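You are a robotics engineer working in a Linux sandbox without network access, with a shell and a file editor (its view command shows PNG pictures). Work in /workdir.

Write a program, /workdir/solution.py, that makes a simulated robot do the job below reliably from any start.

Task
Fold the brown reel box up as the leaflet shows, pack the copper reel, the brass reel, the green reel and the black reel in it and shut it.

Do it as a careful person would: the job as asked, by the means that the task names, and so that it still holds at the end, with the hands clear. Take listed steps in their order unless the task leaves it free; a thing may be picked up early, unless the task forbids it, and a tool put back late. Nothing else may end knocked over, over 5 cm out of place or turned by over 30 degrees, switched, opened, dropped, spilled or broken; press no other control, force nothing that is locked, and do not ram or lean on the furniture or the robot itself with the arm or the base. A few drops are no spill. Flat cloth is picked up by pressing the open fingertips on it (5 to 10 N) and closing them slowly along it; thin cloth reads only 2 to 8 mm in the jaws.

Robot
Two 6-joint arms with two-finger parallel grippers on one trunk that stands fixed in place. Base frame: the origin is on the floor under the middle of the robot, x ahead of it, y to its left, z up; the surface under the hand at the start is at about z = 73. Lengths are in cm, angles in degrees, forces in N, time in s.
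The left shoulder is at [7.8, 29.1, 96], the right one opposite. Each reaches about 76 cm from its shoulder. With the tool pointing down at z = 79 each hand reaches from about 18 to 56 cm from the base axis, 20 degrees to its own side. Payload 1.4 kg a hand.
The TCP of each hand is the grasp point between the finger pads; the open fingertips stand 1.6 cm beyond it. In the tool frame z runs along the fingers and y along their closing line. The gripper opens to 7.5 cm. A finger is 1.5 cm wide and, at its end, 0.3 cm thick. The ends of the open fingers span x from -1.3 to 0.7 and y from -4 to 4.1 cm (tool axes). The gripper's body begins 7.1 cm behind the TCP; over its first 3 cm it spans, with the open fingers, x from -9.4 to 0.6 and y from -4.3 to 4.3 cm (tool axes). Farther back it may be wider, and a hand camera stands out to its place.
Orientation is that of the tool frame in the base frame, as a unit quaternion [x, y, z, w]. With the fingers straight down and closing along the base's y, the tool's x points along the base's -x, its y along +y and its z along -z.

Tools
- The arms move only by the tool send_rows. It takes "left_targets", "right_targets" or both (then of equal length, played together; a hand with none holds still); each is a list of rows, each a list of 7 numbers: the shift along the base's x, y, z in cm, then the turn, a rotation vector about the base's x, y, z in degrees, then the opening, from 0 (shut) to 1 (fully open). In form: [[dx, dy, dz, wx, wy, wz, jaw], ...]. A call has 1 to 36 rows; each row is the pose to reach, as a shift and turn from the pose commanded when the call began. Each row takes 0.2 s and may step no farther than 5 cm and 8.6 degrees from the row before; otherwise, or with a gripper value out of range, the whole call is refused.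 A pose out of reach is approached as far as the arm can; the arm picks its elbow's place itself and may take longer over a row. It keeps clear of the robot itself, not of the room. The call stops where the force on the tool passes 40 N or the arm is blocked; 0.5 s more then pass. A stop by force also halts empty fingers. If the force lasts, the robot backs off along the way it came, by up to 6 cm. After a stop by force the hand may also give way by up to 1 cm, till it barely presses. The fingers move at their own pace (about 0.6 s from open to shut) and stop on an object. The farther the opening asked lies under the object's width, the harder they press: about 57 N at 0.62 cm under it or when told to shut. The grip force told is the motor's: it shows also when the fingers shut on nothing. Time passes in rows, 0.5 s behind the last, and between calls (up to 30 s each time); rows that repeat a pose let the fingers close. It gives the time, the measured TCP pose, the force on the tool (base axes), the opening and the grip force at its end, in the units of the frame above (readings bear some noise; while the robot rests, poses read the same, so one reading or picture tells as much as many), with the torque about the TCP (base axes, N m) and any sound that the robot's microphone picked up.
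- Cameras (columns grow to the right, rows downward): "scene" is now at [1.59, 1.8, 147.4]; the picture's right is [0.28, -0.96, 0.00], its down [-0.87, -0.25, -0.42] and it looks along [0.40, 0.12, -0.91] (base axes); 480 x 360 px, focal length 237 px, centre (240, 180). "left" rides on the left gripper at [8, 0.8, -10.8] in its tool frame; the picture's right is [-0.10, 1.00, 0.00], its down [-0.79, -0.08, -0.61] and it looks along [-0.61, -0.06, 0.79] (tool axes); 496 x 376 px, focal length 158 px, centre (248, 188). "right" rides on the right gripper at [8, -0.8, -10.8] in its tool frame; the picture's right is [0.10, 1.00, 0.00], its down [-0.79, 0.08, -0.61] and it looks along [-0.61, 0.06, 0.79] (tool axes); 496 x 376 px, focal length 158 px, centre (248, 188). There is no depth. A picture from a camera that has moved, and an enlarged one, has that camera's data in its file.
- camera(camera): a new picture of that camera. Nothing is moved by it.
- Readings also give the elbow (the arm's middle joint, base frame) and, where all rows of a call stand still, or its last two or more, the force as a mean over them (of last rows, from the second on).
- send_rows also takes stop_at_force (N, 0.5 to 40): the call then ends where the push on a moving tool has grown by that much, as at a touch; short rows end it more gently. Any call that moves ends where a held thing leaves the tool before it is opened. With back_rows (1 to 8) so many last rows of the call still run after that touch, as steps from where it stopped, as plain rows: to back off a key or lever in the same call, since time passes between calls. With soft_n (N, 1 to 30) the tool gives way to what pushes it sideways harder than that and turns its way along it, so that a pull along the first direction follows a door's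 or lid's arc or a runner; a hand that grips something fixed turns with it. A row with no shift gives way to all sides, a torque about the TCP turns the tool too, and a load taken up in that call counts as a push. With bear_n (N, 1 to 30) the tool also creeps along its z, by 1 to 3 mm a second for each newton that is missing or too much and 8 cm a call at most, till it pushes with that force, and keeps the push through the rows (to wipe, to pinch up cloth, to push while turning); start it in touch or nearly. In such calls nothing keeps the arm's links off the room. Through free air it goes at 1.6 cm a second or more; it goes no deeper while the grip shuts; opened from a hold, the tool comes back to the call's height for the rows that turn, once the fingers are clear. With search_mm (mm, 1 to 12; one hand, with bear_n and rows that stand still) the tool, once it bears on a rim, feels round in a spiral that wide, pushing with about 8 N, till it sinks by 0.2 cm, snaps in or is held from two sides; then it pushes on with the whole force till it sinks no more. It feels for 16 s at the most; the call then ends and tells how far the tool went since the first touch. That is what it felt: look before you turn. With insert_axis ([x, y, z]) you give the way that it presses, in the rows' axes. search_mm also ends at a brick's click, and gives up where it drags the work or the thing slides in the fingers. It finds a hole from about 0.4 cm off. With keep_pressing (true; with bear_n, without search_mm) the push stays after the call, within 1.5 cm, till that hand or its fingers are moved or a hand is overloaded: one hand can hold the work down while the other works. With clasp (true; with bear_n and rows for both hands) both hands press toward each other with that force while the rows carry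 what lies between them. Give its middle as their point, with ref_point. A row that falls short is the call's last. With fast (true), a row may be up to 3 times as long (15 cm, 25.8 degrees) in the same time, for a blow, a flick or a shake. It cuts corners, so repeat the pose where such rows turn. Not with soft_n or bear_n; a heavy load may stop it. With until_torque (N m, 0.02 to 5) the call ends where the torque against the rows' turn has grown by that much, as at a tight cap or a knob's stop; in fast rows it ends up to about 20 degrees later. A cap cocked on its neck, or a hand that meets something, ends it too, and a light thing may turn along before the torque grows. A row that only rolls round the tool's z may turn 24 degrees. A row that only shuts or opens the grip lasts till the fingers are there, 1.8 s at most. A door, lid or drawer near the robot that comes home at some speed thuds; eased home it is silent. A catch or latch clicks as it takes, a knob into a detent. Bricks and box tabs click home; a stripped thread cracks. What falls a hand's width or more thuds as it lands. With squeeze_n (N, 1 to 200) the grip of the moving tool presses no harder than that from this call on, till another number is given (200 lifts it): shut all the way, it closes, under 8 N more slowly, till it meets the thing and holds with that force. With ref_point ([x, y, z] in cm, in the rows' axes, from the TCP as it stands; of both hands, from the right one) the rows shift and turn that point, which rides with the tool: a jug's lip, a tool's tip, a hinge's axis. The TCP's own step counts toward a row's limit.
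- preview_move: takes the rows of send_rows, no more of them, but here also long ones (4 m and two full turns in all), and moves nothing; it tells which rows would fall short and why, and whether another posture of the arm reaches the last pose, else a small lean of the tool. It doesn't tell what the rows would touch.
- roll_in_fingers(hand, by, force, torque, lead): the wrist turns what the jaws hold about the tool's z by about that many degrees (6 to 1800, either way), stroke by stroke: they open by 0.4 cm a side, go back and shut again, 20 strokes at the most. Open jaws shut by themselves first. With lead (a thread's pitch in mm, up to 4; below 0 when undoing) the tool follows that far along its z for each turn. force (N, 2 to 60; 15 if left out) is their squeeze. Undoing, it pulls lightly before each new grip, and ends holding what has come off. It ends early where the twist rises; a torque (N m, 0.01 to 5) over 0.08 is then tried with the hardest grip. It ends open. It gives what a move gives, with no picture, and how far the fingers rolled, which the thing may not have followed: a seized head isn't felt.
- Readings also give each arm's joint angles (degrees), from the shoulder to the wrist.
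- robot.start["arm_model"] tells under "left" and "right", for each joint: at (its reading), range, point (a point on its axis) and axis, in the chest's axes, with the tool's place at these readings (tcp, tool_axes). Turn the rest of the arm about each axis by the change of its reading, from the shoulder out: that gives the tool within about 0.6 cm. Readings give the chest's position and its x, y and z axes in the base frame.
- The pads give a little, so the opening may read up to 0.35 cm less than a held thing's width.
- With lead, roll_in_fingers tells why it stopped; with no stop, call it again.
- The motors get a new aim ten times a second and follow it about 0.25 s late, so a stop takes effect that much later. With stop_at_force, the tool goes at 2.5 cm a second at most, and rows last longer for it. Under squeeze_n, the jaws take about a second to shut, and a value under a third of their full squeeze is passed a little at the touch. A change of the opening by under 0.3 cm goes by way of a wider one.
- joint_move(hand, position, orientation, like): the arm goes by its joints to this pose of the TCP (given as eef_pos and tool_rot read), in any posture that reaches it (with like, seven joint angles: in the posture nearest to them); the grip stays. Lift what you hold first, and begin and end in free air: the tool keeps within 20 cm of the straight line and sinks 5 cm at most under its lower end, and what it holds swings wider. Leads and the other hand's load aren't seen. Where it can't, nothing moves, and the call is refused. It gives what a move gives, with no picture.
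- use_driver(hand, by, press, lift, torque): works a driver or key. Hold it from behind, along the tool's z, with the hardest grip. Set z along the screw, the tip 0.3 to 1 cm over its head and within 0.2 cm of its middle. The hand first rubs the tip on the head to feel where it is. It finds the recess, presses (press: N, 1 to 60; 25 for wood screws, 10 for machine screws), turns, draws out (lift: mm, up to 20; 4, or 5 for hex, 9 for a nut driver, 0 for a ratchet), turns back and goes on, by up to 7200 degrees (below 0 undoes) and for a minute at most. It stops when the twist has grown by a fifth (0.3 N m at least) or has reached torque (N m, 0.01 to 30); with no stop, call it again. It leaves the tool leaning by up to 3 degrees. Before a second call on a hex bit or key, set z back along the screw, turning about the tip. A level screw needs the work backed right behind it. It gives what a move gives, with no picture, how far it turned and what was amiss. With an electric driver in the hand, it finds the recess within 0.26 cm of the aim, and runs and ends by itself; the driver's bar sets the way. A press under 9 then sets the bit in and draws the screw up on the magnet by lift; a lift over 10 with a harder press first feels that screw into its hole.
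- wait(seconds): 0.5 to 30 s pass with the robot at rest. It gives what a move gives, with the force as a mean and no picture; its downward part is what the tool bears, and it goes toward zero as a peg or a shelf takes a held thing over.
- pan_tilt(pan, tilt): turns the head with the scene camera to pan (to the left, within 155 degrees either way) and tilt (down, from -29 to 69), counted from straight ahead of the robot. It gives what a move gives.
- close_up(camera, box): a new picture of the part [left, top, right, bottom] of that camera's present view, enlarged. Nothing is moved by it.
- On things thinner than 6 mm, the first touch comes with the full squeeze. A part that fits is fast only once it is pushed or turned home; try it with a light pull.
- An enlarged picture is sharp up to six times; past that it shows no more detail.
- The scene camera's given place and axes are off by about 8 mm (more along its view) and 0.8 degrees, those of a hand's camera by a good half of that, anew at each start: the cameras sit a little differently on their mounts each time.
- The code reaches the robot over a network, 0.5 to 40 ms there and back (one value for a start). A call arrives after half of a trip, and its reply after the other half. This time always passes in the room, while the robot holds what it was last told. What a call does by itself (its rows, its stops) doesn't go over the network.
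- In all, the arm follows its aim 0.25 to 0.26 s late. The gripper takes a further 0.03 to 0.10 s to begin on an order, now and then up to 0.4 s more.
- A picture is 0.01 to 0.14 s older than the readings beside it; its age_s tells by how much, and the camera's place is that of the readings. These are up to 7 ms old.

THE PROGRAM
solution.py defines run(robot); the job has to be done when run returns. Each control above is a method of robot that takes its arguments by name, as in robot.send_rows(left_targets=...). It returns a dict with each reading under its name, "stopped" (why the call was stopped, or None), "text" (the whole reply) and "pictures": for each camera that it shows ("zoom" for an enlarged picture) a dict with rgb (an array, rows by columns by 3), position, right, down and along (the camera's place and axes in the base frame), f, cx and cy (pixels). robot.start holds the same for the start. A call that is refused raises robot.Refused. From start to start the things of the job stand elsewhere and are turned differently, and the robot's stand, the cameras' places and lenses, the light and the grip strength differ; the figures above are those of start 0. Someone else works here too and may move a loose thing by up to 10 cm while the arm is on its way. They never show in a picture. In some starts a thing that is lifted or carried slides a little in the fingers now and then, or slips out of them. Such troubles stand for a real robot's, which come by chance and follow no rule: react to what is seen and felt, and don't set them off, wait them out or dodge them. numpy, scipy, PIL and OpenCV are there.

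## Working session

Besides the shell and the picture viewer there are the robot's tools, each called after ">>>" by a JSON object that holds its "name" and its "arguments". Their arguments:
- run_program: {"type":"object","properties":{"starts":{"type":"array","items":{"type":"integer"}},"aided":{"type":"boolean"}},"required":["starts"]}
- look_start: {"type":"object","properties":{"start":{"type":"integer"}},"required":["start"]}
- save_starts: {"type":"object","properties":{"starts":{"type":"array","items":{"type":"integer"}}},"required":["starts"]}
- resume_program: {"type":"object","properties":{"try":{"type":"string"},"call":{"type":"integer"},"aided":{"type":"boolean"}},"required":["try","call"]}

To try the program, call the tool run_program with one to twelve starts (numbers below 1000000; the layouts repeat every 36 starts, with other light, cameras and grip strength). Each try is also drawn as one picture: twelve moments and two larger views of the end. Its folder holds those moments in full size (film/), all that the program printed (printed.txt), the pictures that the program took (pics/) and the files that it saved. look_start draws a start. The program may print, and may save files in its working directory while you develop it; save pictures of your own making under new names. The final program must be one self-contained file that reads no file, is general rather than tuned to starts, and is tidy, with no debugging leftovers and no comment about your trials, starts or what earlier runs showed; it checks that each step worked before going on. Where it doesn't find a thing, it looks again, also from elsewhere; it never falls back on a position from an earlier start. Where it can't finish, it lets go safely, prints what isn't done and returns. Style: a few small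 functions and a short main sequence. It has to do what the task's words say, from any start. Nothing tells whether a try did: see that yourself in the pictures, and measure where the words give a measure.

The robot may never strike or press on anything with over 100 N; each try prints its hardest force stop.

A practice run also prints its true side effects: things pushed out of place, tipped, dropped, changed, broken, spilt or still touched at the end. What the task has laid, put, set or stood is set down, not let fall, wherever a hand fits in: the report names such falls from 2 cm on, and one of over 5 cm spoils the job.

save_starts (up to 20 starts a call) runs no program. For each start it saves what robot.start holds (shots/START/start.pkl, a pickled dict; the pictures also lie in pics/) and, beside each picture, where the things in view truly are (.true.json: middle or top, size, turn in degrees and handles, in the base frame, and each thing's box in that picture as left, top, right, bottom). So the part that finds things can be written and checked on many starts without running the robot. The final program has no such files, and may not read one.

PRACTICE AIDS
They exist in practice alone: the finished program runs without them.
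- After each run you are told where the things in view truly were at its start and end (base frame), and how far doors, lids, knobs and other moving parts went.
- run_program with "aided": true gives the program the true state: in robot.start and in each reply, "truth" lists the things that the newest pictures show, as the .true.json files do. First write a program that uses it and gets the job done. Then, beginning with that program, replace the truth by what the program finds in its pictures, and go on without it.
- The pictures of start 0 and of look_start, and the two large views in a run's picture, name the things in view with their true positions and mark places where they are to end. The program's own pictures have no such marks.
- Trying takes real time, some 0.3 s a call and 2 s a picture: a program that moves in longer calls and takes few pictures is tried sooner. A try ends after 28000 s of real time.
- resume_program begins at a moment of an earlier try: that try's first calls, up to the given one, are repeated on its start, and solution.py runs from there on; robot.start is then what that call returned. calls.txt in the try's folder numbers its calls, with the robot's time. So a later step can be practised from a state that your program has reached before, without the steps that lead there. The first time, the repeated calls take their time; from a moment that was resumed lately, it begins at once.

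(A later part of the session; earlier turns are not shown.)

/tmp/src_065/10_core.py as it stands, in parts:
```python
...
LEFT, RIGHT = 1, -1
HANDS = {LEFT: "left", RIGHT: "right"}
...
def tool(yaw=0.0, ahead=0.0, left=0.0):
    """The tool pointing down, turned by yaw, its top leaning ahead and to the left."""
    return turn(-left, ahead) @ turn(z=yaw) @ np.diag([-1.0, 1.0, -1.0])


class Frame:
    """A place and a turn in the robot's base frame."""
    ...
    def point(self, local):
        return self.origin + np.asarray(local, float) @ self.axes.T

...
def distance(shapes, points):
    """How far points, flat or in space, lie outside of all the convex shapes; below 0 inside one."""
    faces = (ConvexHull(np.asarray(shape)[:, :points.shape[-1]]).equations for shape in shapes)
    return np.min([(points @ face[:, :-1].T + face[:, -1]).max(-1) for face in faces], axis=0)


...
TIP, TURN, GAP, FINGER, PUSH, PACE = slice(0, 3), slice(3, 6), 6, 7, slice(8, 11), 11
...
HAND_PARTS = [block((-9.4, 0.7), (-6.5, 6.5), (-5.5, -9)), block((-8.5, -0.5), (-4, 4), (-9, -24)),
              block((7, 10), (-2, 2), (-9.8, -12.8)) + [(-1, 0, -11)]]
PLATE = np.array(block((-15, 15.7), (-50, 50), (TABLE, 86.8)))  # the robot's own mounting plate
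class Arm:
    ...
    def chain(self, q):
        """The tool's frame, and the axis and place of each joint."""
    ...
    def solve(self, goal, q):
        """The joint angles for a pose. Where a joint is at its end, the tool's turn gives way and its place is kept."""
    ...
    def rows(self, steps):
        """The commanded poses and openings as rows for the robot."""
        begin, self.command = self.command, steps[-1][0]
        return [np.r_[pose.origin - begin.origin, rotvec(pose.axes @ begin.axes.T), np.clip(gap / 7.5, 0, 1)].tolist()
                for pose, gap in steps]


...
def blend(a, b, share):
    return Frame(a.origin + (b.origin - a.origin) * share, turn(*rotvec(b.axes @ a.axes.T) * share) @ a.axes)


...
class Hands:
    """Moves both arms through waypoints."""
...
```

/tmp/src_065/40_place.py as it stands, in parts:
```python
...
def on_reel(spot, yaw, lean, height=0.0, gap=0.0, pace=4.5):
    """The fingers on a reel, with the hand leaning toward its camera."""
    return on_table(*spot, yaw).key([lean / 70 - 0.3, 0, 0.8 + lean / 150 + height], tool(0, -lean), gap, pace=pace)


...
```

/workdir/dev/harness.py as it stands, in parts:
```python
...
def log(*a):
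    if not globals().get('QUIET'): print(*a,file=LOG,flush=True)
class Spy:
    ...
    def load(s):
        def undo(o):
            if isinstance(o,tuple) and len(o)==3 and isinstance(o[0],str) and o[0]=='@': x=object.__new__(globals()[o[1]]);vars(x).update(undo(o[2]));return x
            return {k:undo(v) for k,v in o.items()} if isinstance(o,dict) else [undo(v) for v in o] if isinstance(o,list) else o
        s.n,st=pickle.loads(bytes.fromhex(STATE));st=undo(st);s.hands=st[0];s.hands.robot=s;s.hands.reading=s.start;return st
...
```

```bash
cd /workdir; cat src/30_eyes.py
```

```text
# ---------------------------------------------------------------- seeing

TINTS = {"copper": (0.36, 0.35), "brass": (0.13, 0.7), "green": (-0.5, 0.43), "black": (-0.02, 0.04)}  # log red/green, green/blue
REEL_RADIUS, REEL_HEIGHT = 2.4, 2.0
RING = np.array([(cos(angle), sin(angle)) for angle in range(0, 360, 20)])


def grid(xs, ys, step):
    return np.stack(np.meshgrid(np.arange(*xs, step), np.arange(*ys, step), indexing="ij"), -1)


def improve(misses, numbers, spread, widths):
    """One step toward the numbers, each near 0 by about its spread, that make misses(numbers) small.

    Misses beyond the widths count for little. Gives the numbers, their covariance and the misses left.
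    """
    now, step = misses(numbers), np.zeros(len(spread))
    slopes = np.array([misses(numbers + nudge) - now for nudge in np.eye(len(spread)) / 20]).T * 20
    for width in widths:
        weighted = slopes.T / (1 + ((now + slopes @ step) / width) ** 2)
        covariance = np.linalg.inv(weighted @ slopes + np.diag(np.power(spread, -2.0)))
        step = -covariance @ (weighted @ now + numbers / np.square(spread))
    return numbers + step, covariance, misses(numbers + step)


def given_camera(picture):
    return Frame(picture["position"], turn(*rotvec(np.array([picture[axis] for axis in ("right", "down", "along")]).T)))


class View:
    """A picture, read as if it were thrown on the table from its camera's place."""

    def __init__(self, picture, camera, solids=()):
        self.camera, self.focal, self.centre = camera, picture["f"], np.array([picture["cx"], picture["cy"]])
        self.rgb = cv2.GaussianBlur(np.asarray(picture["rgb"], np.float32), (0, 0), 0.6)
        self.hiding = [self.project(solid) for solid in solids]

    def project(self, points):
        local = self.camera.local(points)
        return self.centre + self.focal * local[..., :2] / np.maximum(local[..., 2:], 0.1)

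    def shadow(self, points):
        rays = points - self.camera.origin
        return self.camera.origin[:2] + rays[:, :2] * (TABLE - self.camera.origin[2]) / rays[:, 2:]

    def pixels(self, spots, height=0.0):
        return self.project(np.insert(spots, 2, TABLE + height, axis=-1))

    def colours(self, spots, height=0.0):
        """The colours at spots on a level, NaN outside of the picture."""
        where = np.moveaxis(self.pixels(spots, height)[..., ::-1] - 0.5, -1, 0)
        return np.stack([map_coordinates(self.rgb[..., n], where, order=1, cval=np.nan) for n in range(3)], -1)

    def warmth(self, spots):
        """High on card, low on the table and on the robot."""
        red, _, blue = np.moveaxis(self.colours(spots), -1, 0)
        return (red - blue) / (red + blue + 20)

    def shows(self, spots):
        inside = np.isfinite(self.warmth(spots))
        return inside & (distance(self.hiding, self.pixels(spots)) > 4)

    def rim(self, solids):
        """The visible outline of the solids: its points as mixtures of their corners, and its normals."""
        shadows = [self.shadow(solid) for solid in solids]
        corners, first, mix, normals = np.vstack(shadows), 0, [], []
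        for shadow in shadows:
            hull = ConvexHull(shadow)
            for (a, b), edge in zip(hull.simplices + first, hull.equations):
                count = int(np.linalg.norm(corners[a] - corners[b]) / 0.5)
                rows = np.zeros((count, len(corners)))
                rows[:, a] = (np.arange(count) + 0.5) / max(count, 1)
                rows[:, b] = 1 - rows[:, a]
                mix.append(rows)
                normals += [edge[:2]] * count
            first += len(shadow)
        mix, normals = np.vstack(mix), np.array(normals)
        spots = mix @ corners
        free = (distance(shadows, spots + 0.1 * normals) > 0.05) & (distance(shadows, spots + 0.6 * normals) > 0.1)
        free &= self.shows(spots)
        return mix[free], normals[free]

    def edges(self, spots, steps, reach):
        """After how many steps outward from each spot the card ends, and whether it does."""
        offsets = np.arange(-reach - 1.5, reach + 1.6, 0.5)
        warmth = self.warmth(spots[:, None] + steps[:, None] * offsets[:, None])
        drop, offsets = np.nan_to_num(warmth[:, :-6] - warmth[:, 6:]), offsets[3:-3]
        best, most = drop.argmax(1)[:, None], drop.max(1, keepdims=True)
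        weights = np.maximum(drop - most / 2, 0) * (abs(np.arange(len(offsets)) - best) < 6) + 1e-9
        return weights @ offsets / weights.sum(1), most[:, 0] > max(0.025, 0.3 * np.percentile(np.append(most, 0), 75))

    def fit(self, solids, spread, reach):
        """The numbers with which solids(numbers) fills the card's outline, their covariance and the share that matches."""
        def misses(numbers):
            return ((mix @ self.shadow(np.vstack(solids(numbers))) - spots) * normals * scale).sum(1)[found] - ends[found]

        numbers = np.zeros(len(spread))
        for reach in np.geomspace(reach, 3, 7).round():
            mix, normals = self.rim(solids(numbers))
            spots = mix @ self.shadow(np.vstack(solids(numbers)))
            scale = np.linalg.norm(self.pixels(spots + 0.1 * normals) - self.pixels(spots), axis=1)[:, None] * 10
            ends, found = self.edges(spots, normals / scale, reach)
            numbers, covariance, left = improve(lambda numbers: misses(numbers) * 3 / reach, numbers, spread, [3, 1.5, 1, 0.7, 0.7])
        return numbers, covariance, np.sum(abs(left) < np.maximum(1.5, 0.2 * scale[found, 0])) / max(len(found), 60)

    def search(self, box, folds, angles):
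        """Roughly where on the table the box's shape is to be seen."""
        spots, patch = grid((10, 85), (-50, 50), 0.5), grid((-32, 32.1), (-32, 32.1), 0.5)
        warmth = self.warmth(spots)
        card = np.where(self.shows(spots), np.clip((warmth - np.nanpercentile(warmth, 20)) / 0.08 - 1, -1, 1), 0)
        best = []
        for angle in heading(box) + np.array(angles):
            turned = on_table(*box.origin[:2], angle)
            off = distance([self.shadow(solid) for solid in box_solids(turned, folds)], patch + box.origin[:2])
            inside, around = off < 0, (off > 0) & (off < 3)
            score = cv2.filter2D(card, -1, inside / inside.sum() - around / around.sum(), borderType=cv2.BORDER_CONSTANT)
            best.append((score.max(), *spots.reshape(-1, 2)[score.argmax()], angle))
        return on_table(*max(best)[1:])

    def reels(self, area):
        """The round tops of a reel's size within the bounds of some points: how sure, which reel by its tint, and where."""
        spots = grid(*np.c_[area.min(0) - 3, area.max(0) + 3][:2], 0.2)
        shade = np.log(self.colours(spots, REEL_HEIGHT) + 10)
        inner, outer = ([np.roll(shade, -np.round(way * radius / 0.2).astype(int), (0, 1)) for way in RING] for radius in (2.0, 2.8))
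        contrast = np.nan_to_num([np.linalg.norm(a - b, axis=-1) for a, b in zip(inner, outer)])
        roundness = cv2.GaussianBlur(np.sort(contrast, axis=0)[1:5].mean(0), (0, 0), 1)
        for peak in map(tuple, np.argwhere((roundness > 0.07) & (roundness == cv2.dilate(roundness, np.ones((27, 27)))))):
            top = np.array([layer[peak] for layer in inner])
            off, name = min((np.linalg.norm(np.diff(np.median(top, axis=0)) + tint), name) for name, tint in TINTS.items())
            merit = roundness[peak] / (np.linalg.norm(top.std(0)) + 0.05) * np.exp(-(off / 0.35) ** 2)
            if merit > (1 if name == "black" else 0.3) and self.shows(spots[peak][None])[0]:
                yield merit, name, spots[peak]

    def bare(self, spots, sample):
        """How far the table is bare round each spot of a grid; the sample marks spots that show its colour."""
        shade = np.log(self.colours(spots) + 10)
        shade -= np.nanmedian(shade[sample], axis=0)
        plain = (np.ptp(shade, axis=-1) < 0.12) & (abs(shade.mean(-1)) < 0.35) & self.shows(spots)
        return cv2.distanceTransform(cv2.medianBlur(np.pad(plain, 2).astype(np.uint8), 3), cv2.DIST_L2, 5)[2:-2, 2:-2] * np.ptp(spots[:2, 0, 0])


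SURVEY = np.array(block((16, 76), (-50, 44), [TABLE]))


class Eyes:
    """Knows where the cameras truly are, where the box stands and how far its panels are folded."""

    def __init__(self, hands):
        self.hands, self.robot = hands, hands.robot
        self.mounts = {camera: Frame([0, 0, 0]) for camera in ("scene", *HANDS)}
        self.box, self.folds = on_table(40, 0), dict.fromkeys(PANELS, 0)
        self.table, self.reels = None, {}
        self.robot.pan_tilt(pan=0, tilt=65)
        picture = self.robot.camera(camera="scene")["pictures"]["scene"]
        self.whole = View(picture, given_camera(picture))

    def place(self, camera, picture):
        """Where the scene camera or that of a hand truly was for a picture."""
        given = given_camera(picture) @ self.mounts[camera]
        if camera == "scene":
            return given
        arm = self.hands.arms[camera]
        q = arm.joints(picture["reading"])
        return arm.true_pose(q) @ arm.forward(q)[0].inverse() @ given

    def take(self, camera, points=SURVEY):
        """A picture of a hand's camera, or that part of the scene which holds the points."""
        if camera != "scene":
            return {**self.robot.camera(camera=HANDS[camera])["pictures"][HANDS[camera]], "reading": self.hands.reading}
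        pixels = self.whole.pixels(self.whole.shadow(points))
        middle, size = (pixels.min(0) + pixels.max(0)) / 2, 2 * self.whole.centre
        half = size * min(((np.ptp(pixels, axis=0) + 20) / size).max(), 1) / 2
        middle = np.clip(middle, half, size - half)
        reply = self.robot.close_up(camera=camera, box=np.r_[middle - half, middle + half].round().astype(int).tolist())
        return {**reply["pictures"]["zoom"], "reading": self.hands.reading}

    def view(self, camera, picture):
        arms = [arm for hand, arm in self.hands.arms.items() if camera in ("scene", hand)]
        solids = [solid for arm in arms for solid in arm.solids(picture["reading"])]
        return View(picture, self.place(camera, picture), [PLATE, *solids] if camera == "scene" else solids[:4])

    def look(self, camera="scene", points=SURVEY):
        return self.view(camera, self.take(camera, points))

    def survey(self):
        """Looks over the whole table, with the arms out of the way, and notes where the reels lie."""
        self.hands.withdraw(50)
        self.table = self.look()
        self.reels = {name: spot for _, name, spot in sorted(self.table.reels(SURVEY))}

    def match(self, view, box, guess):
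        """The share of the outline that matches, the box and its folds, starting from a place and guessed folds."""
        def state(numbers):
            folds = {name: angle + more for (name, angle), more in zip(loose.items(), numbers[3:])}
            return on_table(*box.origin[:2] + numbers[:2], heading(box) + numbers[2]), {**self.folds, **folds}

        springy = ("front", "back", "flap", ("side", LEFT), ("side", RIGHT))
        loose = {**{name: self.folds[name] for name in springy if self.folds[name] % 90}, **guess}
        numbers, _, share = view.fit(lambda numbers: box_solids(*state(numbers)), [1.5, 1.5, 5] + [8] * len(loose), 24)
        return share, *state(numbers)

    def locate(self, *guesses):
        """Finds the box anew. Each guess tells which folds may have changed, and to about what."""
        guesses = guesses or [{}]
        outline = np.vstack([solid for guess in guesses for solid in box_solids(self.box, {**self.folds, **guess})])
        view = self.look("scene", np.r_[outline + [3, 3, 0], outline - [3, 3, 0]])
        matches = [self.match(view, self.box, guess) for guess in guesses]
        if max(match[0] for match in matches) < 0.7:
            view = self.look()
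            matches += [self.match(view, view.search(self.box, {**self.folds, **guess}, range(-48, 49, 8)), guess) for guess in guesses]
        share, box, folds = max(matches, key=lambda match: match[0])
        require(share > 0.5, "the box is not to be seen as it should be")
        self.box, self.folds = box, folds
        return box


def sight(eyes, camera, picture):
    """Where a camera stands to the flat blank, and the weight of that sighting. None if it does not show the blank."""
    view = eyes.view(camera, picture)

    def blank(error):
        return view.camera @ Frame(view.camera.origin + error[:3], turn(*error[3:]) @ view.camera.axes).inverse() @ eyes.box

    error, covariance, share = view.fit(lambda error: box_solids(blank(error), {}), [1.5] * 3 + [4] * 3, 30)
    play = np.diag(np.square([0.1] * 3 + [0.25] * 3)) * (camera != "scene")
    if share > 0.7:
        return camera, picture, blank(error).inverse() @ view.camera, np.linalg.inv(np.linalg.cholesky(covariance + play))


def adjust(eyes, sightings):
    """Sets the joints' offsets, the cameras' mounts and the blank's place so that all sightings agree."""
    def misses(numbers):
        for camera, mount in zip(eyes.mounts, numbers[:18].reshape(3, 6)):
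            eyes.mounts[camera] = Frame(mount[:3], turn(*mount[3:]))
        for arm, errors in zip(eyes.hands.arms.values(), numbers[18:36].reshape(2, 9)):
            arm.calibrate(errors[:6], errors[6:])
        eyes.box = on_table(*guess + numbers[36:])
        rows = []
        for camera, picture, relative, weight in sightings:
            seen, believed = eyes.box @ relative, eyes.place(camera, picture)
            rows.append(weight @ np.r_[seen.origin - believed.origin, rotvec(seen.axes @ believed.axes.T)])
        return np.concatenate(rows)

    guess = np.r_[eyes.box.origin[:2], heading(eyes.box)]
    spread = np.r_[0.5, 0.5, 1.2, [0.5] * 3, [0.3, 0.3, 0.5, 0.25, 0.25, 0.25] * 2, [0.4, 0.2, 0.4, 3, 1.6, 1.8, 0.15, 0.15, 0.15] * 2, 20, 20, 40]
    numbers = np.zeros(len(spread))
    for widths in ([1000], [30, 10], [5, 3, 2.5]):
        numbers = improve(misses, numbers, spread, widths)[0]


VIEWPOINTS = [((33, 15, 12), 5, -10, 5), ((42, 13, 10), -10, 12, 42), ((36, 16, 7), -85, -28, 8),
              ((45, 16, 6), -128, -28, 28), ((38, 18, 11), -130, 10, 12)]


def measure(hands, eyes):
    """Finds the flat blank and uses it as a gauge for the cameras and the arms."""
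    eyes.survey()
    eyes.box = eyes.table.search(eyes.box, {}, range(0, 360, 8))
    pictures = [("scene", eyes.take("scene", np.vstack(box_solids(eyes.box, {}))))]
    line = on_table(0, (eyes.box @ MIDDLE).origin[1] * 0.7)
    for (x, y, z), yaw, ahead, outward in VIEWPOINTS:
        hands.move_both({hand: [line.key([x, y * hand, z], tool(yaw * hand, ahead, outward * hand), 7.5)] * 2 for hand in HANDS})
        pictures += [(hand, eyes.take(hand)) for hand in HANDS]
    for _ in range(2):
        sightings = list(filter(None, (sight(eyes, *picture) for picture in pictures)))
        require({camera for camera, *_ in sightings} == set(eyes.mounts), "a camera does not show the blank")
        adjust(eyes, sightings)
    eyes.survey()
    require(np.linalg.norm(eyes.box.origin - eyes.locate().origin) < 0.4, "the blank has moved meanwhile")
```

```bash
cd /workdir; cat tools/mk2.py; cat tools/mkprobe.py; cat tools/probe.py; cat dev/harness.py; cat dev/all.py; cat tools/sum.py; ls loc dev
```

```text
# usage: mk2.py eN [run stage]  -> solution.py = src/* + harness + dev/eN.py (state of that stage embedded)
import sys,glob,pickle
def source(): return ''.join(open(f).read() for f in sorted(glob.glob('/workdir/src/*.py')))
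def load(run):
    f=open(glob.glob(f'/workdir/runs/{run if "_" in run else "%03d_*"%int(run)}')[0]+'/data.pkl','rb');D=[]
    while True:
        try: D.append(pickle.load(f))
        except EOFError: return D
if __name__=='__main__':
    st=''
    if len(sys.argv)>2: d=[d for d in load(sys.argv[2]) if d['name']==sys.argv[3]][-1];st=d['state'];print('resume at call',d['n'])
    open('/workdir/solution.py','w').write(source()+(open('/workdir/dev/harness.py').read()+open('/workdir/dev/lid.py').read()+f'STATE={st!r}\n'+open(f'/workdir/dev/{sys.argv[1]}.py').read() if len(sys.argv)>1 else ''))
# mkprobe.py rec.pkl [regex] : solution.py = previews of the recorded calls with the arms shifted toward each other
import sys,pickle,re,numpy as np
R=[r for r in pickle.load(open(sys.argv[1],'rb')) if re.search((sys.argv+[''])[2],r[2]) and np.linalg.norm(r[3]['left'][:,:3]-r[3]['right'][:,:3],axis=1).min()<30]
print(len(R))
open('/workdir/solution.py','w').write('''import numpy as np,re
from scipy.spatial.transform import Rotation as Ro
R=%r
def run(robot):
    S=robot.start;f=open('log.txt','w');D=Ro.from_matrix(np.diag([-1.,1,-1]))
    def pre(P,d):
        T={}
        for k,h in(('left',1),('right',-1)):
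            A=np.array(P[k]);A=A[1:] if len(A)>33 else A;A=A[:33].copy();A[:,1]-=h*d/2
            A=np.r_[[A[0]+[4,h*22,6,0,0,0,0]],[A[0]+[0,h*5,0,0,0,0,0]],A];r0=Ro.from_quat(S[k+'_tool_rot'])
            T[k+'_targets']=[[*(a[:3]-S[k+'_eef_pos']),*(Ro.from_rotvec(a[3:6],degrees=True)*D*r0.inv()).as_rotvec(degrees=True),min(1,max(0,a[6]))] for a in A]
            for t in T[k+'_targets']:
                w=np.array(t[3:6]);n=np.linalg.norm(w)
                if n>120 and w[2]*h>0: t[3:6]=w*(1-360/n)
            T[k+'_targets']=np.array(T[k+'_targets']).tolist()
        try: return robot.preview_move(**T)['text']
        except robot.Refused as e: return 'REFUSED '+str(e)
    for i,(seed,n,tag,P) in enumerate(R):
        for d in(3,2,1,0):
            t=pre(P,d)
            if i==0: print(t,file=f)
            if 'other arm' not in t and 'REFUSED' not in t: break
            print(seed,n,tag,d,len(P['left']),repr(t[:600]),file=f,flush=True)
'''%[(a,b,c,{k:v.round(2).tolist() for k,v in P.items()}) for a,b,c,P in R])
import sys,re,collections,glob
D=collections.defaultdict(dict)
for l in open(glob.glob('/workdir/runs/%03d_*'%int(sys.argv[1]))[0]+'/log.txt'):
    m=re.match(r'(\d+) (\d+) (\S+) (\d) (\d+) (.*)',l)
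    if m and int(m[4])<=D[m[3]].get(m[1],[9])[0]: D[m[3]][m[1]]=(int(m[4]),m[5],m[6])
for k,v in D.items():
    print(k,' '.join(f"{s}:d{d}[{','.join(sorted(set(str(int(x)-3) for x in re.findall(r'row (\d+): the arm would meet the other',t))))}/{int(L)-1}]"+'R'*('REFUSED' in t) for s,(d,L,t) in v.items()))

# ======== development harness (not part of the final program)
import sys,pickle,re,os
np.set_printoptions(precision=2,suppress=True,linewidth=200)
SH={'right side':'RS','left side':'LS','right front ear':'RF','left front ear':'LF','right back ear':'RB','left back ear':'LB','front wall':'FW','wall top':'WT','inner wall':'IW','back wall':'BW','lid':'LID','lid flap':'FL','right lid wing':'RW','left lid wing':'LW'}
LOG=None if 'LOCAL' in globals() else open('log.txt','w')
def log(*a):
    if not globals().get('QUIET'): print(*a,file=LOG,flush=True)
class Spy:
    def __init__(s,robot):
        s.robot=robot;s.start=robot.start;s.Refused=robot.Refused;s.T={};s.seen={};s.n=0;s.split=0;s.strict=0;s.hands=None;s.last=None;s.take(s.start)
    def take(s,r):
        for t in r.get('truth',[]): s.T[t['name']]=t
    def ang(s,k): return s.T['brown reel box '+{v:n for n,v in SH.items()}[k]]['now']
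    def box(s):
        if not s.T: return Frame([0,0,TABLE])
        b=s.T['brown reel box'];return Frame([*b['centre'][:2],TABLE],turn(z=b['yaw']+90))
    def __getattr__(s,name):
        def call(**kw):
            f=sys._getframe(1)
            while f.f_code.co_name in('move','move_both','wait','let_go','<dictcomp>','<listcomp>'): f=f.f_back
            tag=f.f_code.co_name;T=[k for k in kw if k.endswith('_targets')]
            if not(s.split and name=='send_rows'): return s.one(name,kw,tag,True)
            n=len(kw[T[0]])
            for a in range(0,n,s.split):
                part={k:[[*np.subtract(r[:3],b[:3]).tolist(),*rotvec(turn(*r[3:6])@turn(*b[3:6]).T).tolist(),r[6]] for b in[kw[k][a-1] if a else [0]*6] for r in kw[k][a:a+s.split]] for k in T}
                r=s.one(name,{**kw,**part},f'{tag}.{a+s.split}',a+s.split>=n)
                if r['stopped']: break
            return r
        return call
    def one(s,name,kw,tag,end):
        try: r=getattr(s.robot,name)(**kw)
        except s.Refused as e: log('   REFUSED',name,tag,e);raise
        s.n+=1;s.take(r)
        if name not in('send_rows','wait'): return r
        t=f"#{s.n} {tag}{'(w)'*(name=='wait')} t={r['time_s']:.0f}"
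        if 'brown reel box' in s.T:
            b=s.T['brown reel box'];now=np.r_[b['centre'],b['yaw']+90,b['tilt']]-[0,0,73.1,0,0]
            if s.last is None or (abs(now-s.last)>[.25,.25,.25,1.5,1.5]).any(): s.last=now;t+=' box(%.1f,%.1f,%.1f;%.0f/%.0f)'%tuple(now)
        for k,v in SH.items():
            a=s.T.get('brown reel box '+k,{}).get('now',0)
            if abs(a-s.seen.get(v,0))>1.4: s.seen[v]=a;t+=f' {v}={a:.0f}'
        for h,n in HANDS.items():
            if n+'_targets' in kw and s.hands:
                A=s.hands.arms[h];w=r[n+'_gripper_width'];e=A.true_pose(A.joints(r)).point([-.15,A.key[FINGER]*w/2,1.6])-A.key[TIP]
                t+=f" |{n[0]}"+(' e%.1f,%.1f,%.1f'%tuple(e) if end and abs(e).max()>.35 else '')+f" F{np.linalg.norm(r[n+'_force']):.0f} w{w:.2f}"+(f"/{r[n+'_finger_force']:.0f}" if 1<r[n+'_finger_force'] and w>.1 else '')
        t+=''.join(' >>'+l.replace('approached as far as the arm can','').replace('(the readings are from after the stop); the commanded pose is now the measured one','')[:150] for l in r['text'].split('\n') if not l.startswith(('left_','right_','chest','head','time_s','stops so far','left joints allow','right joints allow')))
        if BAD: t+=' !!'+max(BAD)[1];BAD.clear()
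        log(t.replace('-0.0','0').replace('0.','.').replace('-.','-.') if 0 else t,s.robot.note(f'{s.n} {tag}') if 'LOCAL' in globals() else '')
        if s.strict and r['stopped']: raise Missed('stop')
        return r
    def stage(s,name,*state):
        h=s.hands;h.robot=None;rd=h.reading;h.reading=None
        dump=lambda o:('@',type(o).__name__,dump(vars(o))) if type(o).__name__ in CLASSES else {k:dump(v) for k,v in o.items()} if isinstance(o,dict) else [dump(v) for v in o] if isinstance(o,list) else o
        if 'LOCAL' not in globals():
            with open('data.pkl','ab') as f: pickle.dump(dict(name=name,n=s.n,state=pickle.dumps((s.n,dump([h,*state]))).hex()),f)
        h.robot=s;h.reading=rd;log(f'== {name} (call {s.n})',' '.join(f'{k}={s.ang(k):.0f}' for k in s.seen))
    def load(s):
        def undo(o):
            if isinstance(o,tuple) and len(o)==3 and isinstance(o[0],str) and o[0]=='@': x=object.__new__(globals()[o[1]]);vars(x).update(undo(o[2]));return x
            return {k:undo(v) for k,v in o.items()} if isinstance(o,dict) else [undo(v) for v in o] if isinstance(o,list) else o
        s.n,st=pickle.loads(bytes.fromhex(STATE));st=undo(st);s.hands=st[0];s.hands.robot=s;s.hands.reading=s.start;return st
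CLASSES=('Hands','Arm','Frame','Eyes','Box')
BAD=[];_aim=Arm.aim
def aim(s,key):
    r=_aim(s,key);p=s.forward(s.q)[0];d=np.linalg.norm(p.point([-.15,key[FINGER]*key[GAP]/2,1.6])+s.shift-key[TIP])
    a=np.linalg.norm(rotvec(p.axes@tool(*key[TURN]).T))
    if d>.3 or a>2: BAD.append((a,f'ik {s.name[0]} {np.degrees(s.q).round().astype(int).tolist()} {a:.0f}/{d:.1f}'))
    return r
Arm.aim=aim
OFFS0={-1:np.radians([.11,.07,-.79,.38,2.38,2.38]),1:np.radians([-.88,-.05,-.86,1.11,-.38,-1.])}
def zoom(spy,P,w=45):
    p=spy.camera(camera='scene')['pictures']['scene'] if not hasattr(zoom,'p') else zoom.p;zoom.p=p
    d=P-p['position'];c=np.array([p['cx'],p['cy']])+p['f']*np.array([d@p['right'],d@p['down']])/(d@p['along']);w=w*p['f']/np.linalg.norm(d);h=w*.75
    return spy.close_up(camera='scene',box=[int(c[0]-w/2),int(c[1]-h/2),int(c[0]+w/2),int(c[1]+h/2)])['pictures']['zoom']

PN={'front':'FW','back':'BW','lid':'LID','flap':'FL',**{(n,h):c+k for n,k in(('side','S'),('wing','W')) for h,c in((1,'L'),(-1,'R'))}}
_locate,_match,_survey=Eyes.locate,Eyes.match,Eyes.survey;SHARES=[]
def match(s,view,*a): r=_match(s,view,*a);SHARES.append(r[0]);match.view=view;return r
def locate(s,*G):
    SHARES.clear();before=dict(box=(s.box.origin,s.box.axes),folds=dict(s.folds),G=G);tag=sys._getframe(1).f_code.co_name
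    try: return _locate(s,*G)
    finally:
        spy=s.robot;b=spy.box();A=lambda k:spy.T.get('brown reel box '+{v:n for n,v in SH.items()}[k],{}).get('now',np.nan)
        log(f'   see {tag}',np.array(SHARES),('err' if spy.T else 'at')+' %.1f,%.1f,%.1f'%(*(s.box.origin-b.origin)[:2],heading(s.box)-heading(b)),*[f'{k}={s.folds[n]:.0f}/{A(k):.0f}' for n,k in PN.items() if s.folds[n]!=before['folds'][n]],*[f"tip={s.folds['floor']:.0f}"]*bool(s.folds['floor']))
        if 'LOCAL' not in globals():
            v=match.view
            with open('looks.pkl','ab') as f: pickle.dump(dict(before,tag=tag,n=spy.n,T=dict(spy.T),view={**vars(v),'rgb':v.rgb.round().astype('u1'),'camera':(v.camera.origin,v.camera.axes)}),f)
def survey(s):
    _survey(s);T=s.robot.T;log('   reels',*[n[:2]+('(%.1f,%.1f,%.1f)'%tuple(np.subtract(T[n+' reel']['centre'],[0,0,74])) if n+' reel' in T else '')+(':%.1f'%np.linalg.norm(s.reels[n]-T[n+' reel']['centre'][:2]) if n in s.reels and n+' reel' in T else '(%.1f,%.1f,)'%tuple(s.reels[n]) if n in s.reels else ':?') for n in TINTS])
Eyes.locate,Eyes.match,Eyes.survey=locate,match,survey
def steps(robot,first=0,last=99,tries=5,resume=False,prepare=None):
    spy=Spy(robot)
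    if resume: H,E=spy.load();E.hands,E.robot=H,spy;p=spy.camera(camera='scene')['pictures']['scene'];E.whole=View(p,given_camera(p))
    else: H=spy.hands=Hands(spy);E=Eyes(H)
    if prepare: prepare(spy,H,E)
    steps.spy=spy;steps.misses=[]
    for i,(what,step) in list(enumerate(STEPS))[first:last]:
        for t in range(tries):
            try: step(H,E);break
            except Missed as e: log('!!! MISSED',what,e);steps.misses.append(f'{i}:{str(e)[:28]}');H.retreat()
        else: return False
        keep=E.hands,E.robot,E.whole,E.table;E.hands=E.robot=E.whole=E.table=None;spy.stage(str(i+1),E);E.hands,E.robot,E.whole,E.table=keep
    return True
def run(robot): print(steps(robot,tries=3),steps.misses)
# usage: sum.py run [ctx] : compact view of the logs of a run's starts
import sys,glob,re
ctx=int(sys.argv[2]) if len(sys.argv)>2 else 4
for d in sorted(glob.glob('/workdir/runs/%03d_*'%int(sys.argv[1]))):
    L=open(d+'/log.txt').read().split('\n');print('=====',d[14:],[l.split()[2] for l in L if l.startswith('#')][-1]);show=set()
    for i,l in enumerate(L):
        if 'MISSED' in l: show|=set(range(i-ctx,i+1))
        if re.search('REFUSED|>>(?!heard: click)',l) or re.match('== (5|16) ',l): show.add(i)
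        m=re.search(r'see (\S+) \[(.*)\] (?:err|at) (\S+)',l)
        if m and (max(map(float,m[2].split()))<.75 or 'tip=' not in l and '] err' in l and max(abs(float(v))/k for v,k in zip(m[3].split(','),(.5,.5,1.6)))>1): show.add(i)
    for i in sorted(show): print(L[i][:190])
dev:
all.py
e1.py
e2.py
e3.py
harness.py
lid.py

loc:
case.py
d1.py
design.py
dry.py
f1.py
f2.py
full.py
g1.py
looks.py
m1.py
m2.py
m3.py
one.py
q.py
r0.py
r1.py
r2.py
reach.py
rec.py
s1.py
sweep.py
t1.py
t2.py
t3.py
t4.py
try.py
u1.py
u2.py
u3.py
v0.py
v1.py
v2.py
v3.py
v4.py
v5.py
v6.py
v7.py
v8.py
v9.py
```

```bash
cd /workdir; python3 tools/sum.py 65 6 | sed -n '/start49/,$p'; grep -n "pick_reel" runs/065_start49/log.txt | head -3 | cut -c1-600; cat loc/reach.py | head -40; python3 - <<'E'
import pickle
s=pickle.load(open('/workdir/shots/0/start.pkl','rb'));print(s['arm_model']['right'])
E
```

```text
===== 065_start49 t=355
== 5 (call 95) LS=77 LF=76 LB=89 RS=80 RF=75 RB=89 BW=-0 LID=0
   see hold_front [0.73] err 0.1,-0.1,0.7 BW=17/18
== 11 (call 156) LS=90 LF=90 LB=89 RS=89 RF=90 RB=89 BW=41 LID=4 FW=90 WT=79 IW=100 LW=166 FL=51 RW=97
#157 withdraw t=319 |l F3 w7.53 |r F3 w7.50 
   reels co(31.3,-38.3,0.0):0.1 br(32.4,15.5,0.0):0.2 gr(46.7,-29.7,0.0):0.1 bl(50.1,20.0,0.0):0.4
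   see pack_reel [0.86] err 0.0,0.0,0.3 BW=42/41 FL=59/51
#160 pick_reel t=320 |r F2 w7.20 
#162 pick_reel t=322 |r e-0.3,0.2,-0.6 F1 w7.20 >>right hand out of reach, : row 2 (row 2: the arm would meet the robot's body; short by 0.9 cm and 1.0 degrees) !!ik r [-19, 16, 148, -2, 84,
!!! MISSED pack the copper reel the reel is not in the jaws
#167 withdraw t=330 |r F2 w7.48 
#168 withdraw t=332 |l F1 w7.53 |r F3 w7.48 
   reels co(31.3,-38.3,0.0):0.1 br(32.4,15.5,0.0):0.2 gr(46.7,-29.7,0.0):0.1 bl(50.1,20.0,0.0):0.4
   see pack_reel [0.87] err 0.0,0.0,0.3 BW=42/41 FL=59/51
#171 pick_reel t=333 |r F2 w7.13 
#173 pick_reel t=334 |r e-0.3,0.1,-0.6 F2 w7.13 >>right hand out of reach, : row 2 (row 2: the arm would meet the robot's body; short by 0.9 cm and 1.0 degrees) !!ik r [-19, 16, 148, -2, 84,
!!! MISSED pack the copper reel the reel is not in the jaws
#178 withdraw t=342 |r F3 w7.49 
#179 withdraw t=344 |l F3 w7.53 |r F4 w7.49 
   reels co(31.3,-38.3,0.0):0.1 br(32.4,15.5,0.0):0.2 gr(46.7,-29.7,0.0):0.1 bl(50.1,20.0,0.0):0.4
   see pack_reel [0.87] err 0.0,0.0,0.3 BW=42/41 FL=59/51
#182 pick_reel t=346 |r F2 w7.16 
#184 pick_reel t=347 |r e-0.3,0.1,-0.5 F1 w7.16 >>right hand out of reach, : row 1 (row 1: the arm would meet the robot's body; short by 0.4 cm and 0.0 degrees) !!ik r [-19, 16, 148, -2, 84,
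!!! MISSED pack the copper reel the reel is not in the jaws
15:#27 pick_reel t=33 |l F4 w7.20 
16:#29 pick_reel t=37 |l F2 w4.67/50 
151:#160 pick_reel t=320 |r F2 w7.20 
import sys,time;sys.path.insert(0,'/workdir');from sim import *
globals().update(program())
A=Arm('left',pickle.load(open('/workdir/shots/0/start.pkl','rb')));print(np.degrees(A.limits).round(),A.points,A.axes,A.tcp.origin)
def xmax(y,z,o):
    q=A.q.copy();R=tool(*o);best=0
    for s in np.linspace(0,1,8): Rs=tool(*np.array(o)*s);q=A.inverse(Frame(np.array([32,y,73+z])-Rs@[0,0,1.6],Rs),q)
    for x in np.arange(32,75,1.):
        g=Frame(np.array([x,y,73+z])-R@[0,0,1.6],R);q=A.inverse(g,q)
        if np.linalg.norm(A.forward(q)[0].origin-g.origin)>.1 or q[2]<.5: break
        if (q>A.limits[0]+.05).all() and (q<A.limits[1]-.05).all(): best=x
    return int(best)
for yaw in(-90,0,70):
  for y,z in((3,3),(3,15)):
    print('yaw',yaw,'y,z',y,z,' | '.join(f'lat{l}: '+' '.join(str(xmax(y,z,(yaw,a,l))) for a in(-45,-30,-15,0,15)) for l in(-30,0,25,50)))
{'at': [35.21, 23.12, 0.0, 85.36, 71.3, 89.44, 34.93], 'range': [[-148.0, 173.0], [-88.0, 118.0], [0.0, 0.0], [2.0, 175.0], [-88.0, 88.0], [2.0, 178.0], [-118.0, 118.0]], 'point': [[6.0, -30.0, -4.09], [7.63, -28.84, 0.0], [7.63, -28.84, 0.0], [16.1, -22.87, 24.28], [36.64, -8.38, 22.2], [39.89, -6.08, 14.82], [36.66, -8.33, 11.27]], 'axis': [[0.0, 0.0, 1.0], [-0.5765, 0.8171, 0.0], [0.0, 0.0, 0.0], [-0.5765, 0.8171, 0.0], [-0.5765, 0.8171, 0.0], [-0.8171, -0.5765, -0.0038], [-0.0025, 0.0101, -0.9999]], 'slides': [False, False, False, False, False, False, False], 'tcp': [32.23, -8.21, -1.81], 'tool_axes': [[-1.0, -0.0048, 0.0024], [-0.0048, 0.9999, 0.0102], [-0.0025, 0.0101, -0.9999]]}
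```

```bash
cd /workdir; grep -n "#162" runs/065_start49/log.txt; cat > dev/e4.py <<'E'
def run(robot):
    H=Hands(robot);out=[]
    for hand in (RIGHT,LEFT):
      A=H.arms[hand];c0=A.command
      def ok(spot,yaw,lean,h):
        P=[]
        for s,hh in (([40,spot[1]],12),([40,spot[1]],h),(spot,h)):
            k=on_reel(s,yaw,lean,hh);P.append((Frame(k[TIP],tool(*k[TURN]))@Frame([0,0,-1.6]),7.2))
        A.command=c0;t=robot.preview_move(**{HANDS[hand]+'_targets':A.rows(P)})['text']
        return 'every row' in t,t,P[-1][0]
      for lean in ((22,35,0) if hand==RIGHT else (22,)):
       for yaw in (0,30,60,90,-30):
        row=[]
        for y in (12,20,26,32,38,44,50):
            lo,hi=18,42;tt=''
            while hi-lo>.3:
                m=(lo+hi)/2;o,t,p=ok([m,y*hand],-hand*yaw,lean,0)
                if o: hi=m
                else: lo=m;tt=t
            o,t,p=ok([hi,y*hand],-hand*yaw,lean,0);q=A.solve(p,A.solve(blend(A.chain(A.home)[0],p,.5),A.home))
            row.append('%d:%.1f(c%.1f e%.0f w%.0f %s)'%(y,hi,distance([PLATE],p.point(np.vstack(HAND_PARTS))).min(),np.degrees(q[2]),np.degrees(q[3]),'B' if 'body' in tt else tt[-60:]))
        log(hand,lean,yaw,*row)
E
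python3 tools/mk2.py e4
```

```text
152:#162 pick_reel t=322 |r e-0.3,0.2,-0.6 F1 w7.20 >>right hand out of reach, : row 2 (row 2: the arm would meet the robot's body; short by 0.9 cm and 1.0 degrees) !!ik r [-19, 16, 148, -2, 84, -18] 3/0.0 
```

>>> {"name": "run_program", "arguments": {"starts": [49], "aided": true}}

```text
start 49: the program ran to its end; ended at 25 s after 1120 calls; force stops 0; side effects: none; picture: runs/066_start49/film.png
truly, at the start (base frame, cm): brown reel box middle [34.9, -4.5, 73.1], turned -83.0 degrees; copper reel middle [31.3, -38.3, 74.0], turned -14.0 degrees; brown reel box inside top [35.1, -4.5, 73.3], turned -83.0 degrees; brass reel middle [32.4, 15.5, 74.0], turned -79.0 degrees; green reel middle [46.7, -29.7, 74.0], turned 2.0 degrees; black reel middle [43.8, 14.9, 74.0], turned 82.0 degrees; brown reel box left side middle [33.4, 7.1, 73.1], turned to 0.0 degrees (shut 90.0, open 0.0); brown reel box left front ear middle [24.3, 6.0, 73.1], turned to -0.0 degrees (shut 90.0, open 0.0); brown reel box left back ear middle [42.5, 8.3, 73.1], turned to 0.0 degrees (shut 90.0, open 0.0); brown reel box right side middle [36.4, -16.1, 73.1], turned to 0.0 degrees (shut 90.0, open 0.0); brown reel box right front ear middle [27.2, -17.3, 73.1], turned to -0.0 degrees (shut 90.0, open 0.0); brown reel box front wall middle [25.8, -5.7, 73.1], turned to -0.0 degrees (shut 90.0, open 0.0); brown reel box back wall middle [44.1, -3.3, 73.1], turned to -0.0 degrees (shut 90.0, open 0.0); brown reel box right back ear middle [45.5, -15.0, 73.1], turned to 0.0 degrees (shut 90.0, open 0.0); brown reel box wall top middle [22.9, -6.0, 73.1], turned to -0.0 degrees (shut 90.0, open 0.0); brown reel box left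 lid wing middle [51.7, 8.3, 73.1], turned to 0.0 degrees (shut 90.0, open 0.0)
truly, at the end (base frame, cm): brown reel box middle [34.9, -4.5, 73.1], turned -83.0 degrees; copper reel middle [31.3, -38.3, 74.0], turned -14.0 degrees; brown reel box inside top [35.1, -4.5, 73.3], turned -83.0 degrees; brass reel middle [32.4, 15.5, 74.0], turned -79.0 degrees; green reel middle [46.7, -29.7, 74.0], turned 2.0 degrees; black reel middle [43.8, 14.9, 74.0], turned 82.0 degrees; brown reel box left side middle [33.4, 7.1, 73.1], turned to 0.0 degrees (shut 90.0, open 0.0); brown reel box left front ear middle [24.3, 6.0, 73.1], turned to -0.0 degrees (shut 90.0, open 0.0); brown reel box left back ear middle [42.5, 8.3, 73.1], turned to 0.0 degrees (shut 90.0, open 0.0); brown reel box right side middle [36.4, -16.1, 73.1], turned to 0.0 degrees (shut 90.0, open 0.0); brown reel box right front ear middle [27.2, -17.3, 73.1], turned to -0.0 degrees (shut 90.0, open 0.0); brown reel box front wall middle [25.8, -5.7, 73.1], turned to -0.0 degrees (shut 90.0, open 0.0); brown reel box back wall middle [44.1, -3.3, 73.1], turned to -0.0 degrees (shut 90.0, open 0.0); brown reel box right back ear middle [45.5, -15.0, 73.1], turned to 0.0 degrees (shut 90.0, open 0.0); brown reel box wall top middle [22.9, -6.0, 73.1], turned to -0.0 degrees (shut 90.0, open 0.0); brown reel box left lid wing middle [51.7, 8.3, 73.1], turned to 0.0 degrees (shut 90.0, open 0.0)
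truly, parts that move: brown reel box left side turns from 90 (shut) to 0 (open) degrees: 0 at the start, 0 to 0 on the way, 0 at the end; brown reel box left front ear turns from 90 (shut) to 0 (open) degrees: -0 at the start, -0 to -0 on the way, -0 at the end; brown reel box left back ear turns from 90 (shut) to 0 (open) degrees: 0 at the start, 0 to 0 on the way, 0 at the end; brown reel box right side turns from 90 (shut) to 0 (open) degrees: 0 at the start, 0 to 0 on the way, 0 at the end; brown reel box right front ear turns from 90 (shut) to 0 (open) degrees: -0 at the start, -0 to -0 on the way, -0 at the end; brown reel box front wall turns from 90 (shut) to 0 (open) degrees: -0 at the start, -0 to -0 on the way, -0 at the end; brown reel box back wall turns from 90 (shut) to 0 (open) degrees: -0 at the start, -0 to -0 on the way, -0 at the end; brown reel box right back ear turns from 90 (shut) to 0 (open) degrees: 0 at the start, 0 to 0 on the way, 0 at the end
```

```bash
cd /workdir; cat runs/066_*/log.txt
```

```text
-1 22 0 12:30.9(c0.6 e137 w3 B) 20:30.9(c0.6 e148 w-4 B) 26:30.9(c0.6 e153 w-8 B) 32:30.9(c0.6 e153 w-8 B) 38:30.9(c0.6 e150 w-6 B) 44:20.4(c-6.0 e160 w-2 B) 50:18.2(c-2.1 e150 w6 )
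-1 22 30 12:29.1(c-0.3 e143 w-4 B) 20:29.1(c-0.3 e153 w-8 B) 26:29.1(c-0.3 e156 w-7 B) 32:29.1(c-0.3 e155 w-3 B) 38:24.9(c-3.5 e158 w2 B) 44:22.3(c-2.4 e152 w11 B) 50:18.2(c-3.6 e143 w21 )
-1 22 60 12:23.6(c-1.1 e153 w-7 B) 20:23.6(c-1.1 e162 w-6 B) 26:23.6(c-1.1 e164 w-1 B) 32:23.4(c-1.3 e161 w8 B) 38:23.4(c-0.8 e154 w17 B) 44:23.1(c-0.6 e144 w25 B) 50:21.9(c-0.4 e133 w32 l turned by [-7.0, -12.0, -6.0] degrees about the base axes))
-1 22 90 12:22.5(c0.3 e151 w0 B) 20:22.5(c0.3 e159 w4 B) 26:22.5(c0.3 e160 w12 B) 32:22.5(c0.3 e157 w21 B) 38:27.0(c4.8 e141 w29  turned by [-11.0, -10.0, -4.0] degrees about the base axes)) 44:38.8(c16.6 e105 w45 ol turned by [0.0, -14.0, -6.0] degrees about the base axes)) 50:42.0(c19.8 e85 w54  turned by [-11.0, -10.0, -4.0] degrees about the base axes))
-1 22 -30 12:29.6(c0.2 e133 w16 B) 20:29.6(c0.2 e146 w5 B) 26:29.6(c0.2 e152 w-1 B) 32:29.6(c0.2 e155 w-6 B) 38:29.6(c0.2 e153 w-8 B) 44:29.6(c0.2 e148 w-6 B) 50:29.2(c-0.1 e140 w-3 B)
-1 35 0 12:32.4(c0.5 e145 w-14 B) 20:32.4(c0.5 e157 w-25 B) 26:32.4(c0.5 e162 w-31 B) 32:32.4(c0.5 e163 w-31 B) 38:32.4(c0.5 e159 w-27 B) 44:22.1(c-6.7 e166 w-16 B) 50:18.2(c-4.0 e154 w1 )
-1 35 30 12:30.4(c-0.4 e154 w-27 B) 20:30.4(c-0.4 e163 w-31 B) 26:30.4(c-0.4 e165 w-28 B) 32:30.4(c-0.4 e162 w-20 B) 38:25.3(c-5.5 e162 w-5 B) 44:23.4(c-1.7 e151 w10 B) 50:18.2(c-3.4 e139 w28 )
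-1 35 60 12:24.4(c-1.2 e164 w-30 B) 20:24.4(c-1.2 e170 w-23 B) 26:24.4(c-1.2 e168 w-9 B) 32:24.0(c-1.6 e161 w8 B) 38:24.0(c-0.6 e149 w22 B) 44:23.4(c-1.1 e138 w33 ool turned by [-13.0, 8.0, 0.0] degrees about the base axes)) 50:27.9(c3.4 e118 w42 l turned by [-6.0, -11.0, -9.0] degrees about the base axes))
-1 35 90 12:22.5(c0.3 e159 w-13 B) 20:22.5(c0.3 e162 w1 B) 26:22.5(c0.3 e158 w17 B) 32:24.8(c2.6 e147 w29 ol turned by [0.0, -12.0, -9.0] degrees about the base axes)) 38:38.2(c16.1 e108 w47 ol turned by [0.0, -12.0, -9.0] degrees about the base axes)) 44:42.0(c19.8 e89 w57 l turned by [-11.0, -9.0, -6.0] degrees about the base axes)) 50:42.0(c19.8 e77 w63 turned by [-21.0, -17.0, -12.0] degrees about the base axes))
-1 35 -30 12:31.1(c0.4 e134 w12 B) 20:31.1(c0.4 e149 w-4 B) 26:31.1(c0.4 e158 w-16 B) 32:31.1(c0.4 e163 w-25 B) 38:31.1(c0.4 e163 w-30 B) 44:31.1(c0.4 e158 w-29 B) 50:30.8(c-0.0 e150 w-25 B)
-1 0 0 12:21.9(c-1.6 e135 w21 B) 20:21.9(c-1.6 e147 w16 B) 26:22.5(c-1.6 e150 w15 B) 32:20.8(c-1.6 e155 w14 B) 38:19.7(c-1.6 e153 w14 B) 44:18.2(c-1.6 e149 w16 ) 50:18.2(c-1.6 e138 w20 )
-1 0 30 12:20.2(c-1.6 e136 w21 B) 20:20.2(c-1.6 e149 w16 B) 26:20.2(c-1.6 e155 w13 B) 32:20.2(c-1.6 e157 w13 B) 38:20.2(c-1.6 e155 w13 B) 44:20.2(c-1.6 e149 w16 B) 50:18.2(c-1.6 e143 w18 )
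-1 0 60 12:22.1(c-0.5 e132 w22 B) 20:22.1(c-0.5 e146 w17 B) 26:22.1(c-0.5 e153 w14 B) 32:22.1(c-0.5 e156 w13 B) 38:22.1(c-0.5 e155 w13 B) 44:22.1(c0.3 e150 w15 B) 50:19.5(c-2.3 e146 w17 B)
-1 0 90 12:22.5(c0.3 e134 w22 B) 20:22.5(c0.3 e148 w16 B) 26:22.5(c0.3 e156 w13 B) 32:22.5(c0.3 e160 w12 B) 38:22.5(c0.3 e159 w12 B) 44:23.8(c1.6 e151 w14 ool turned by [-15.0, 0.0, 0.0] degrees about the base axes)) 50:34.9(c12.7 e119 w28 l turned by [-11.0, -11.0, 0.0] degrees about the base axes))
-1 0 -30 12:20.2(c-1.6 e143 w18 B) 20:20.2(c-1.6 e153 w14 B) 26:20.2(c-1.6 e157 w13 B) 32:20.2(c-1.6 e156 w13 B) 38:20.1(c-1.6 e152 w15 B) 44:18.2(c-1.6 e146 w16 ) 50:18.2(c-1.6 e135 w21 )
1 22 0 12:30.9(c0.6 e137 w3 B) 20:30.9(c0.6 e148 w-4 B) 26:30.9(c0.6 e153 w-8 B) 32:30.9(c0.6 e153 w-8 B) 38:30.9(c0.6 e150 w-6 B) 44:20.4(c-6.0 e160 w-2 B) 50:18.2(c-2.1 e150 w6 )
1 22 30 12:29.1(c-0.3 e143 w-4 B) 20:29.1(c-0.3 e153 w-8 B) 26:29.1(c-0.3 e156 w-7 B) 32:29.1(c-0.3 e155 w-4 B) 38:24.9(c-3.5 e158 w2 B) 44:22.3(c-2.4 e152 w11 B) 50:18.2(c-3.6 e143 w21 )
1 22 60 12:23.4(c-1.3 e153 w-7 B) 20:23.4(c-1.3 e163 w-7 B) 26:23.4(c-1.3 e165 w-1 B) 32:23.4(c-1.3 e161 w8 B) 38:23.4(c-0.8 e154 w17 B) 44:23.1(c-0.6 e144 w25 B) 50:21.8(c-0.4 e133 w32 ool turned by [4.0, 14.0, -4.0] degrees about the base axes))
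1 22 90 12:22.5(c0.3 e151 w0 B) 20:22.5(c0.3 e159 w4 B) 26:22.5(c0.3 e160 w12 B) 32:22.5(c0.3 e157 w21 B) 38:26.6(c4.4 e142 w29 ol turned by [11.0, 10.0, -4.0] degrees about the base axes)) 44:38.8(c16.6 e105 w45 ol turned by [11.0, 10.0, -4.0] degrees about the base axes)) 50:42.0(c19.8 e86 w54 tool turned by [15.0, 0.0, 0.0] degrees about the base axes))
1 22 -30 12:29.8(c0.4 e133 w16 B) 20:29.8(c0.4 e146 w5 B) 26:29.8(c0.4 e152 w-1 B) 32:29.8(c0.4 e155 w-6 B) 38:29.6(c0.2 e153 w-8 B) 44:29.8(c0.4 e147 w-6 B) 50:29.2(c-0.1 e140 w-3 B)
```

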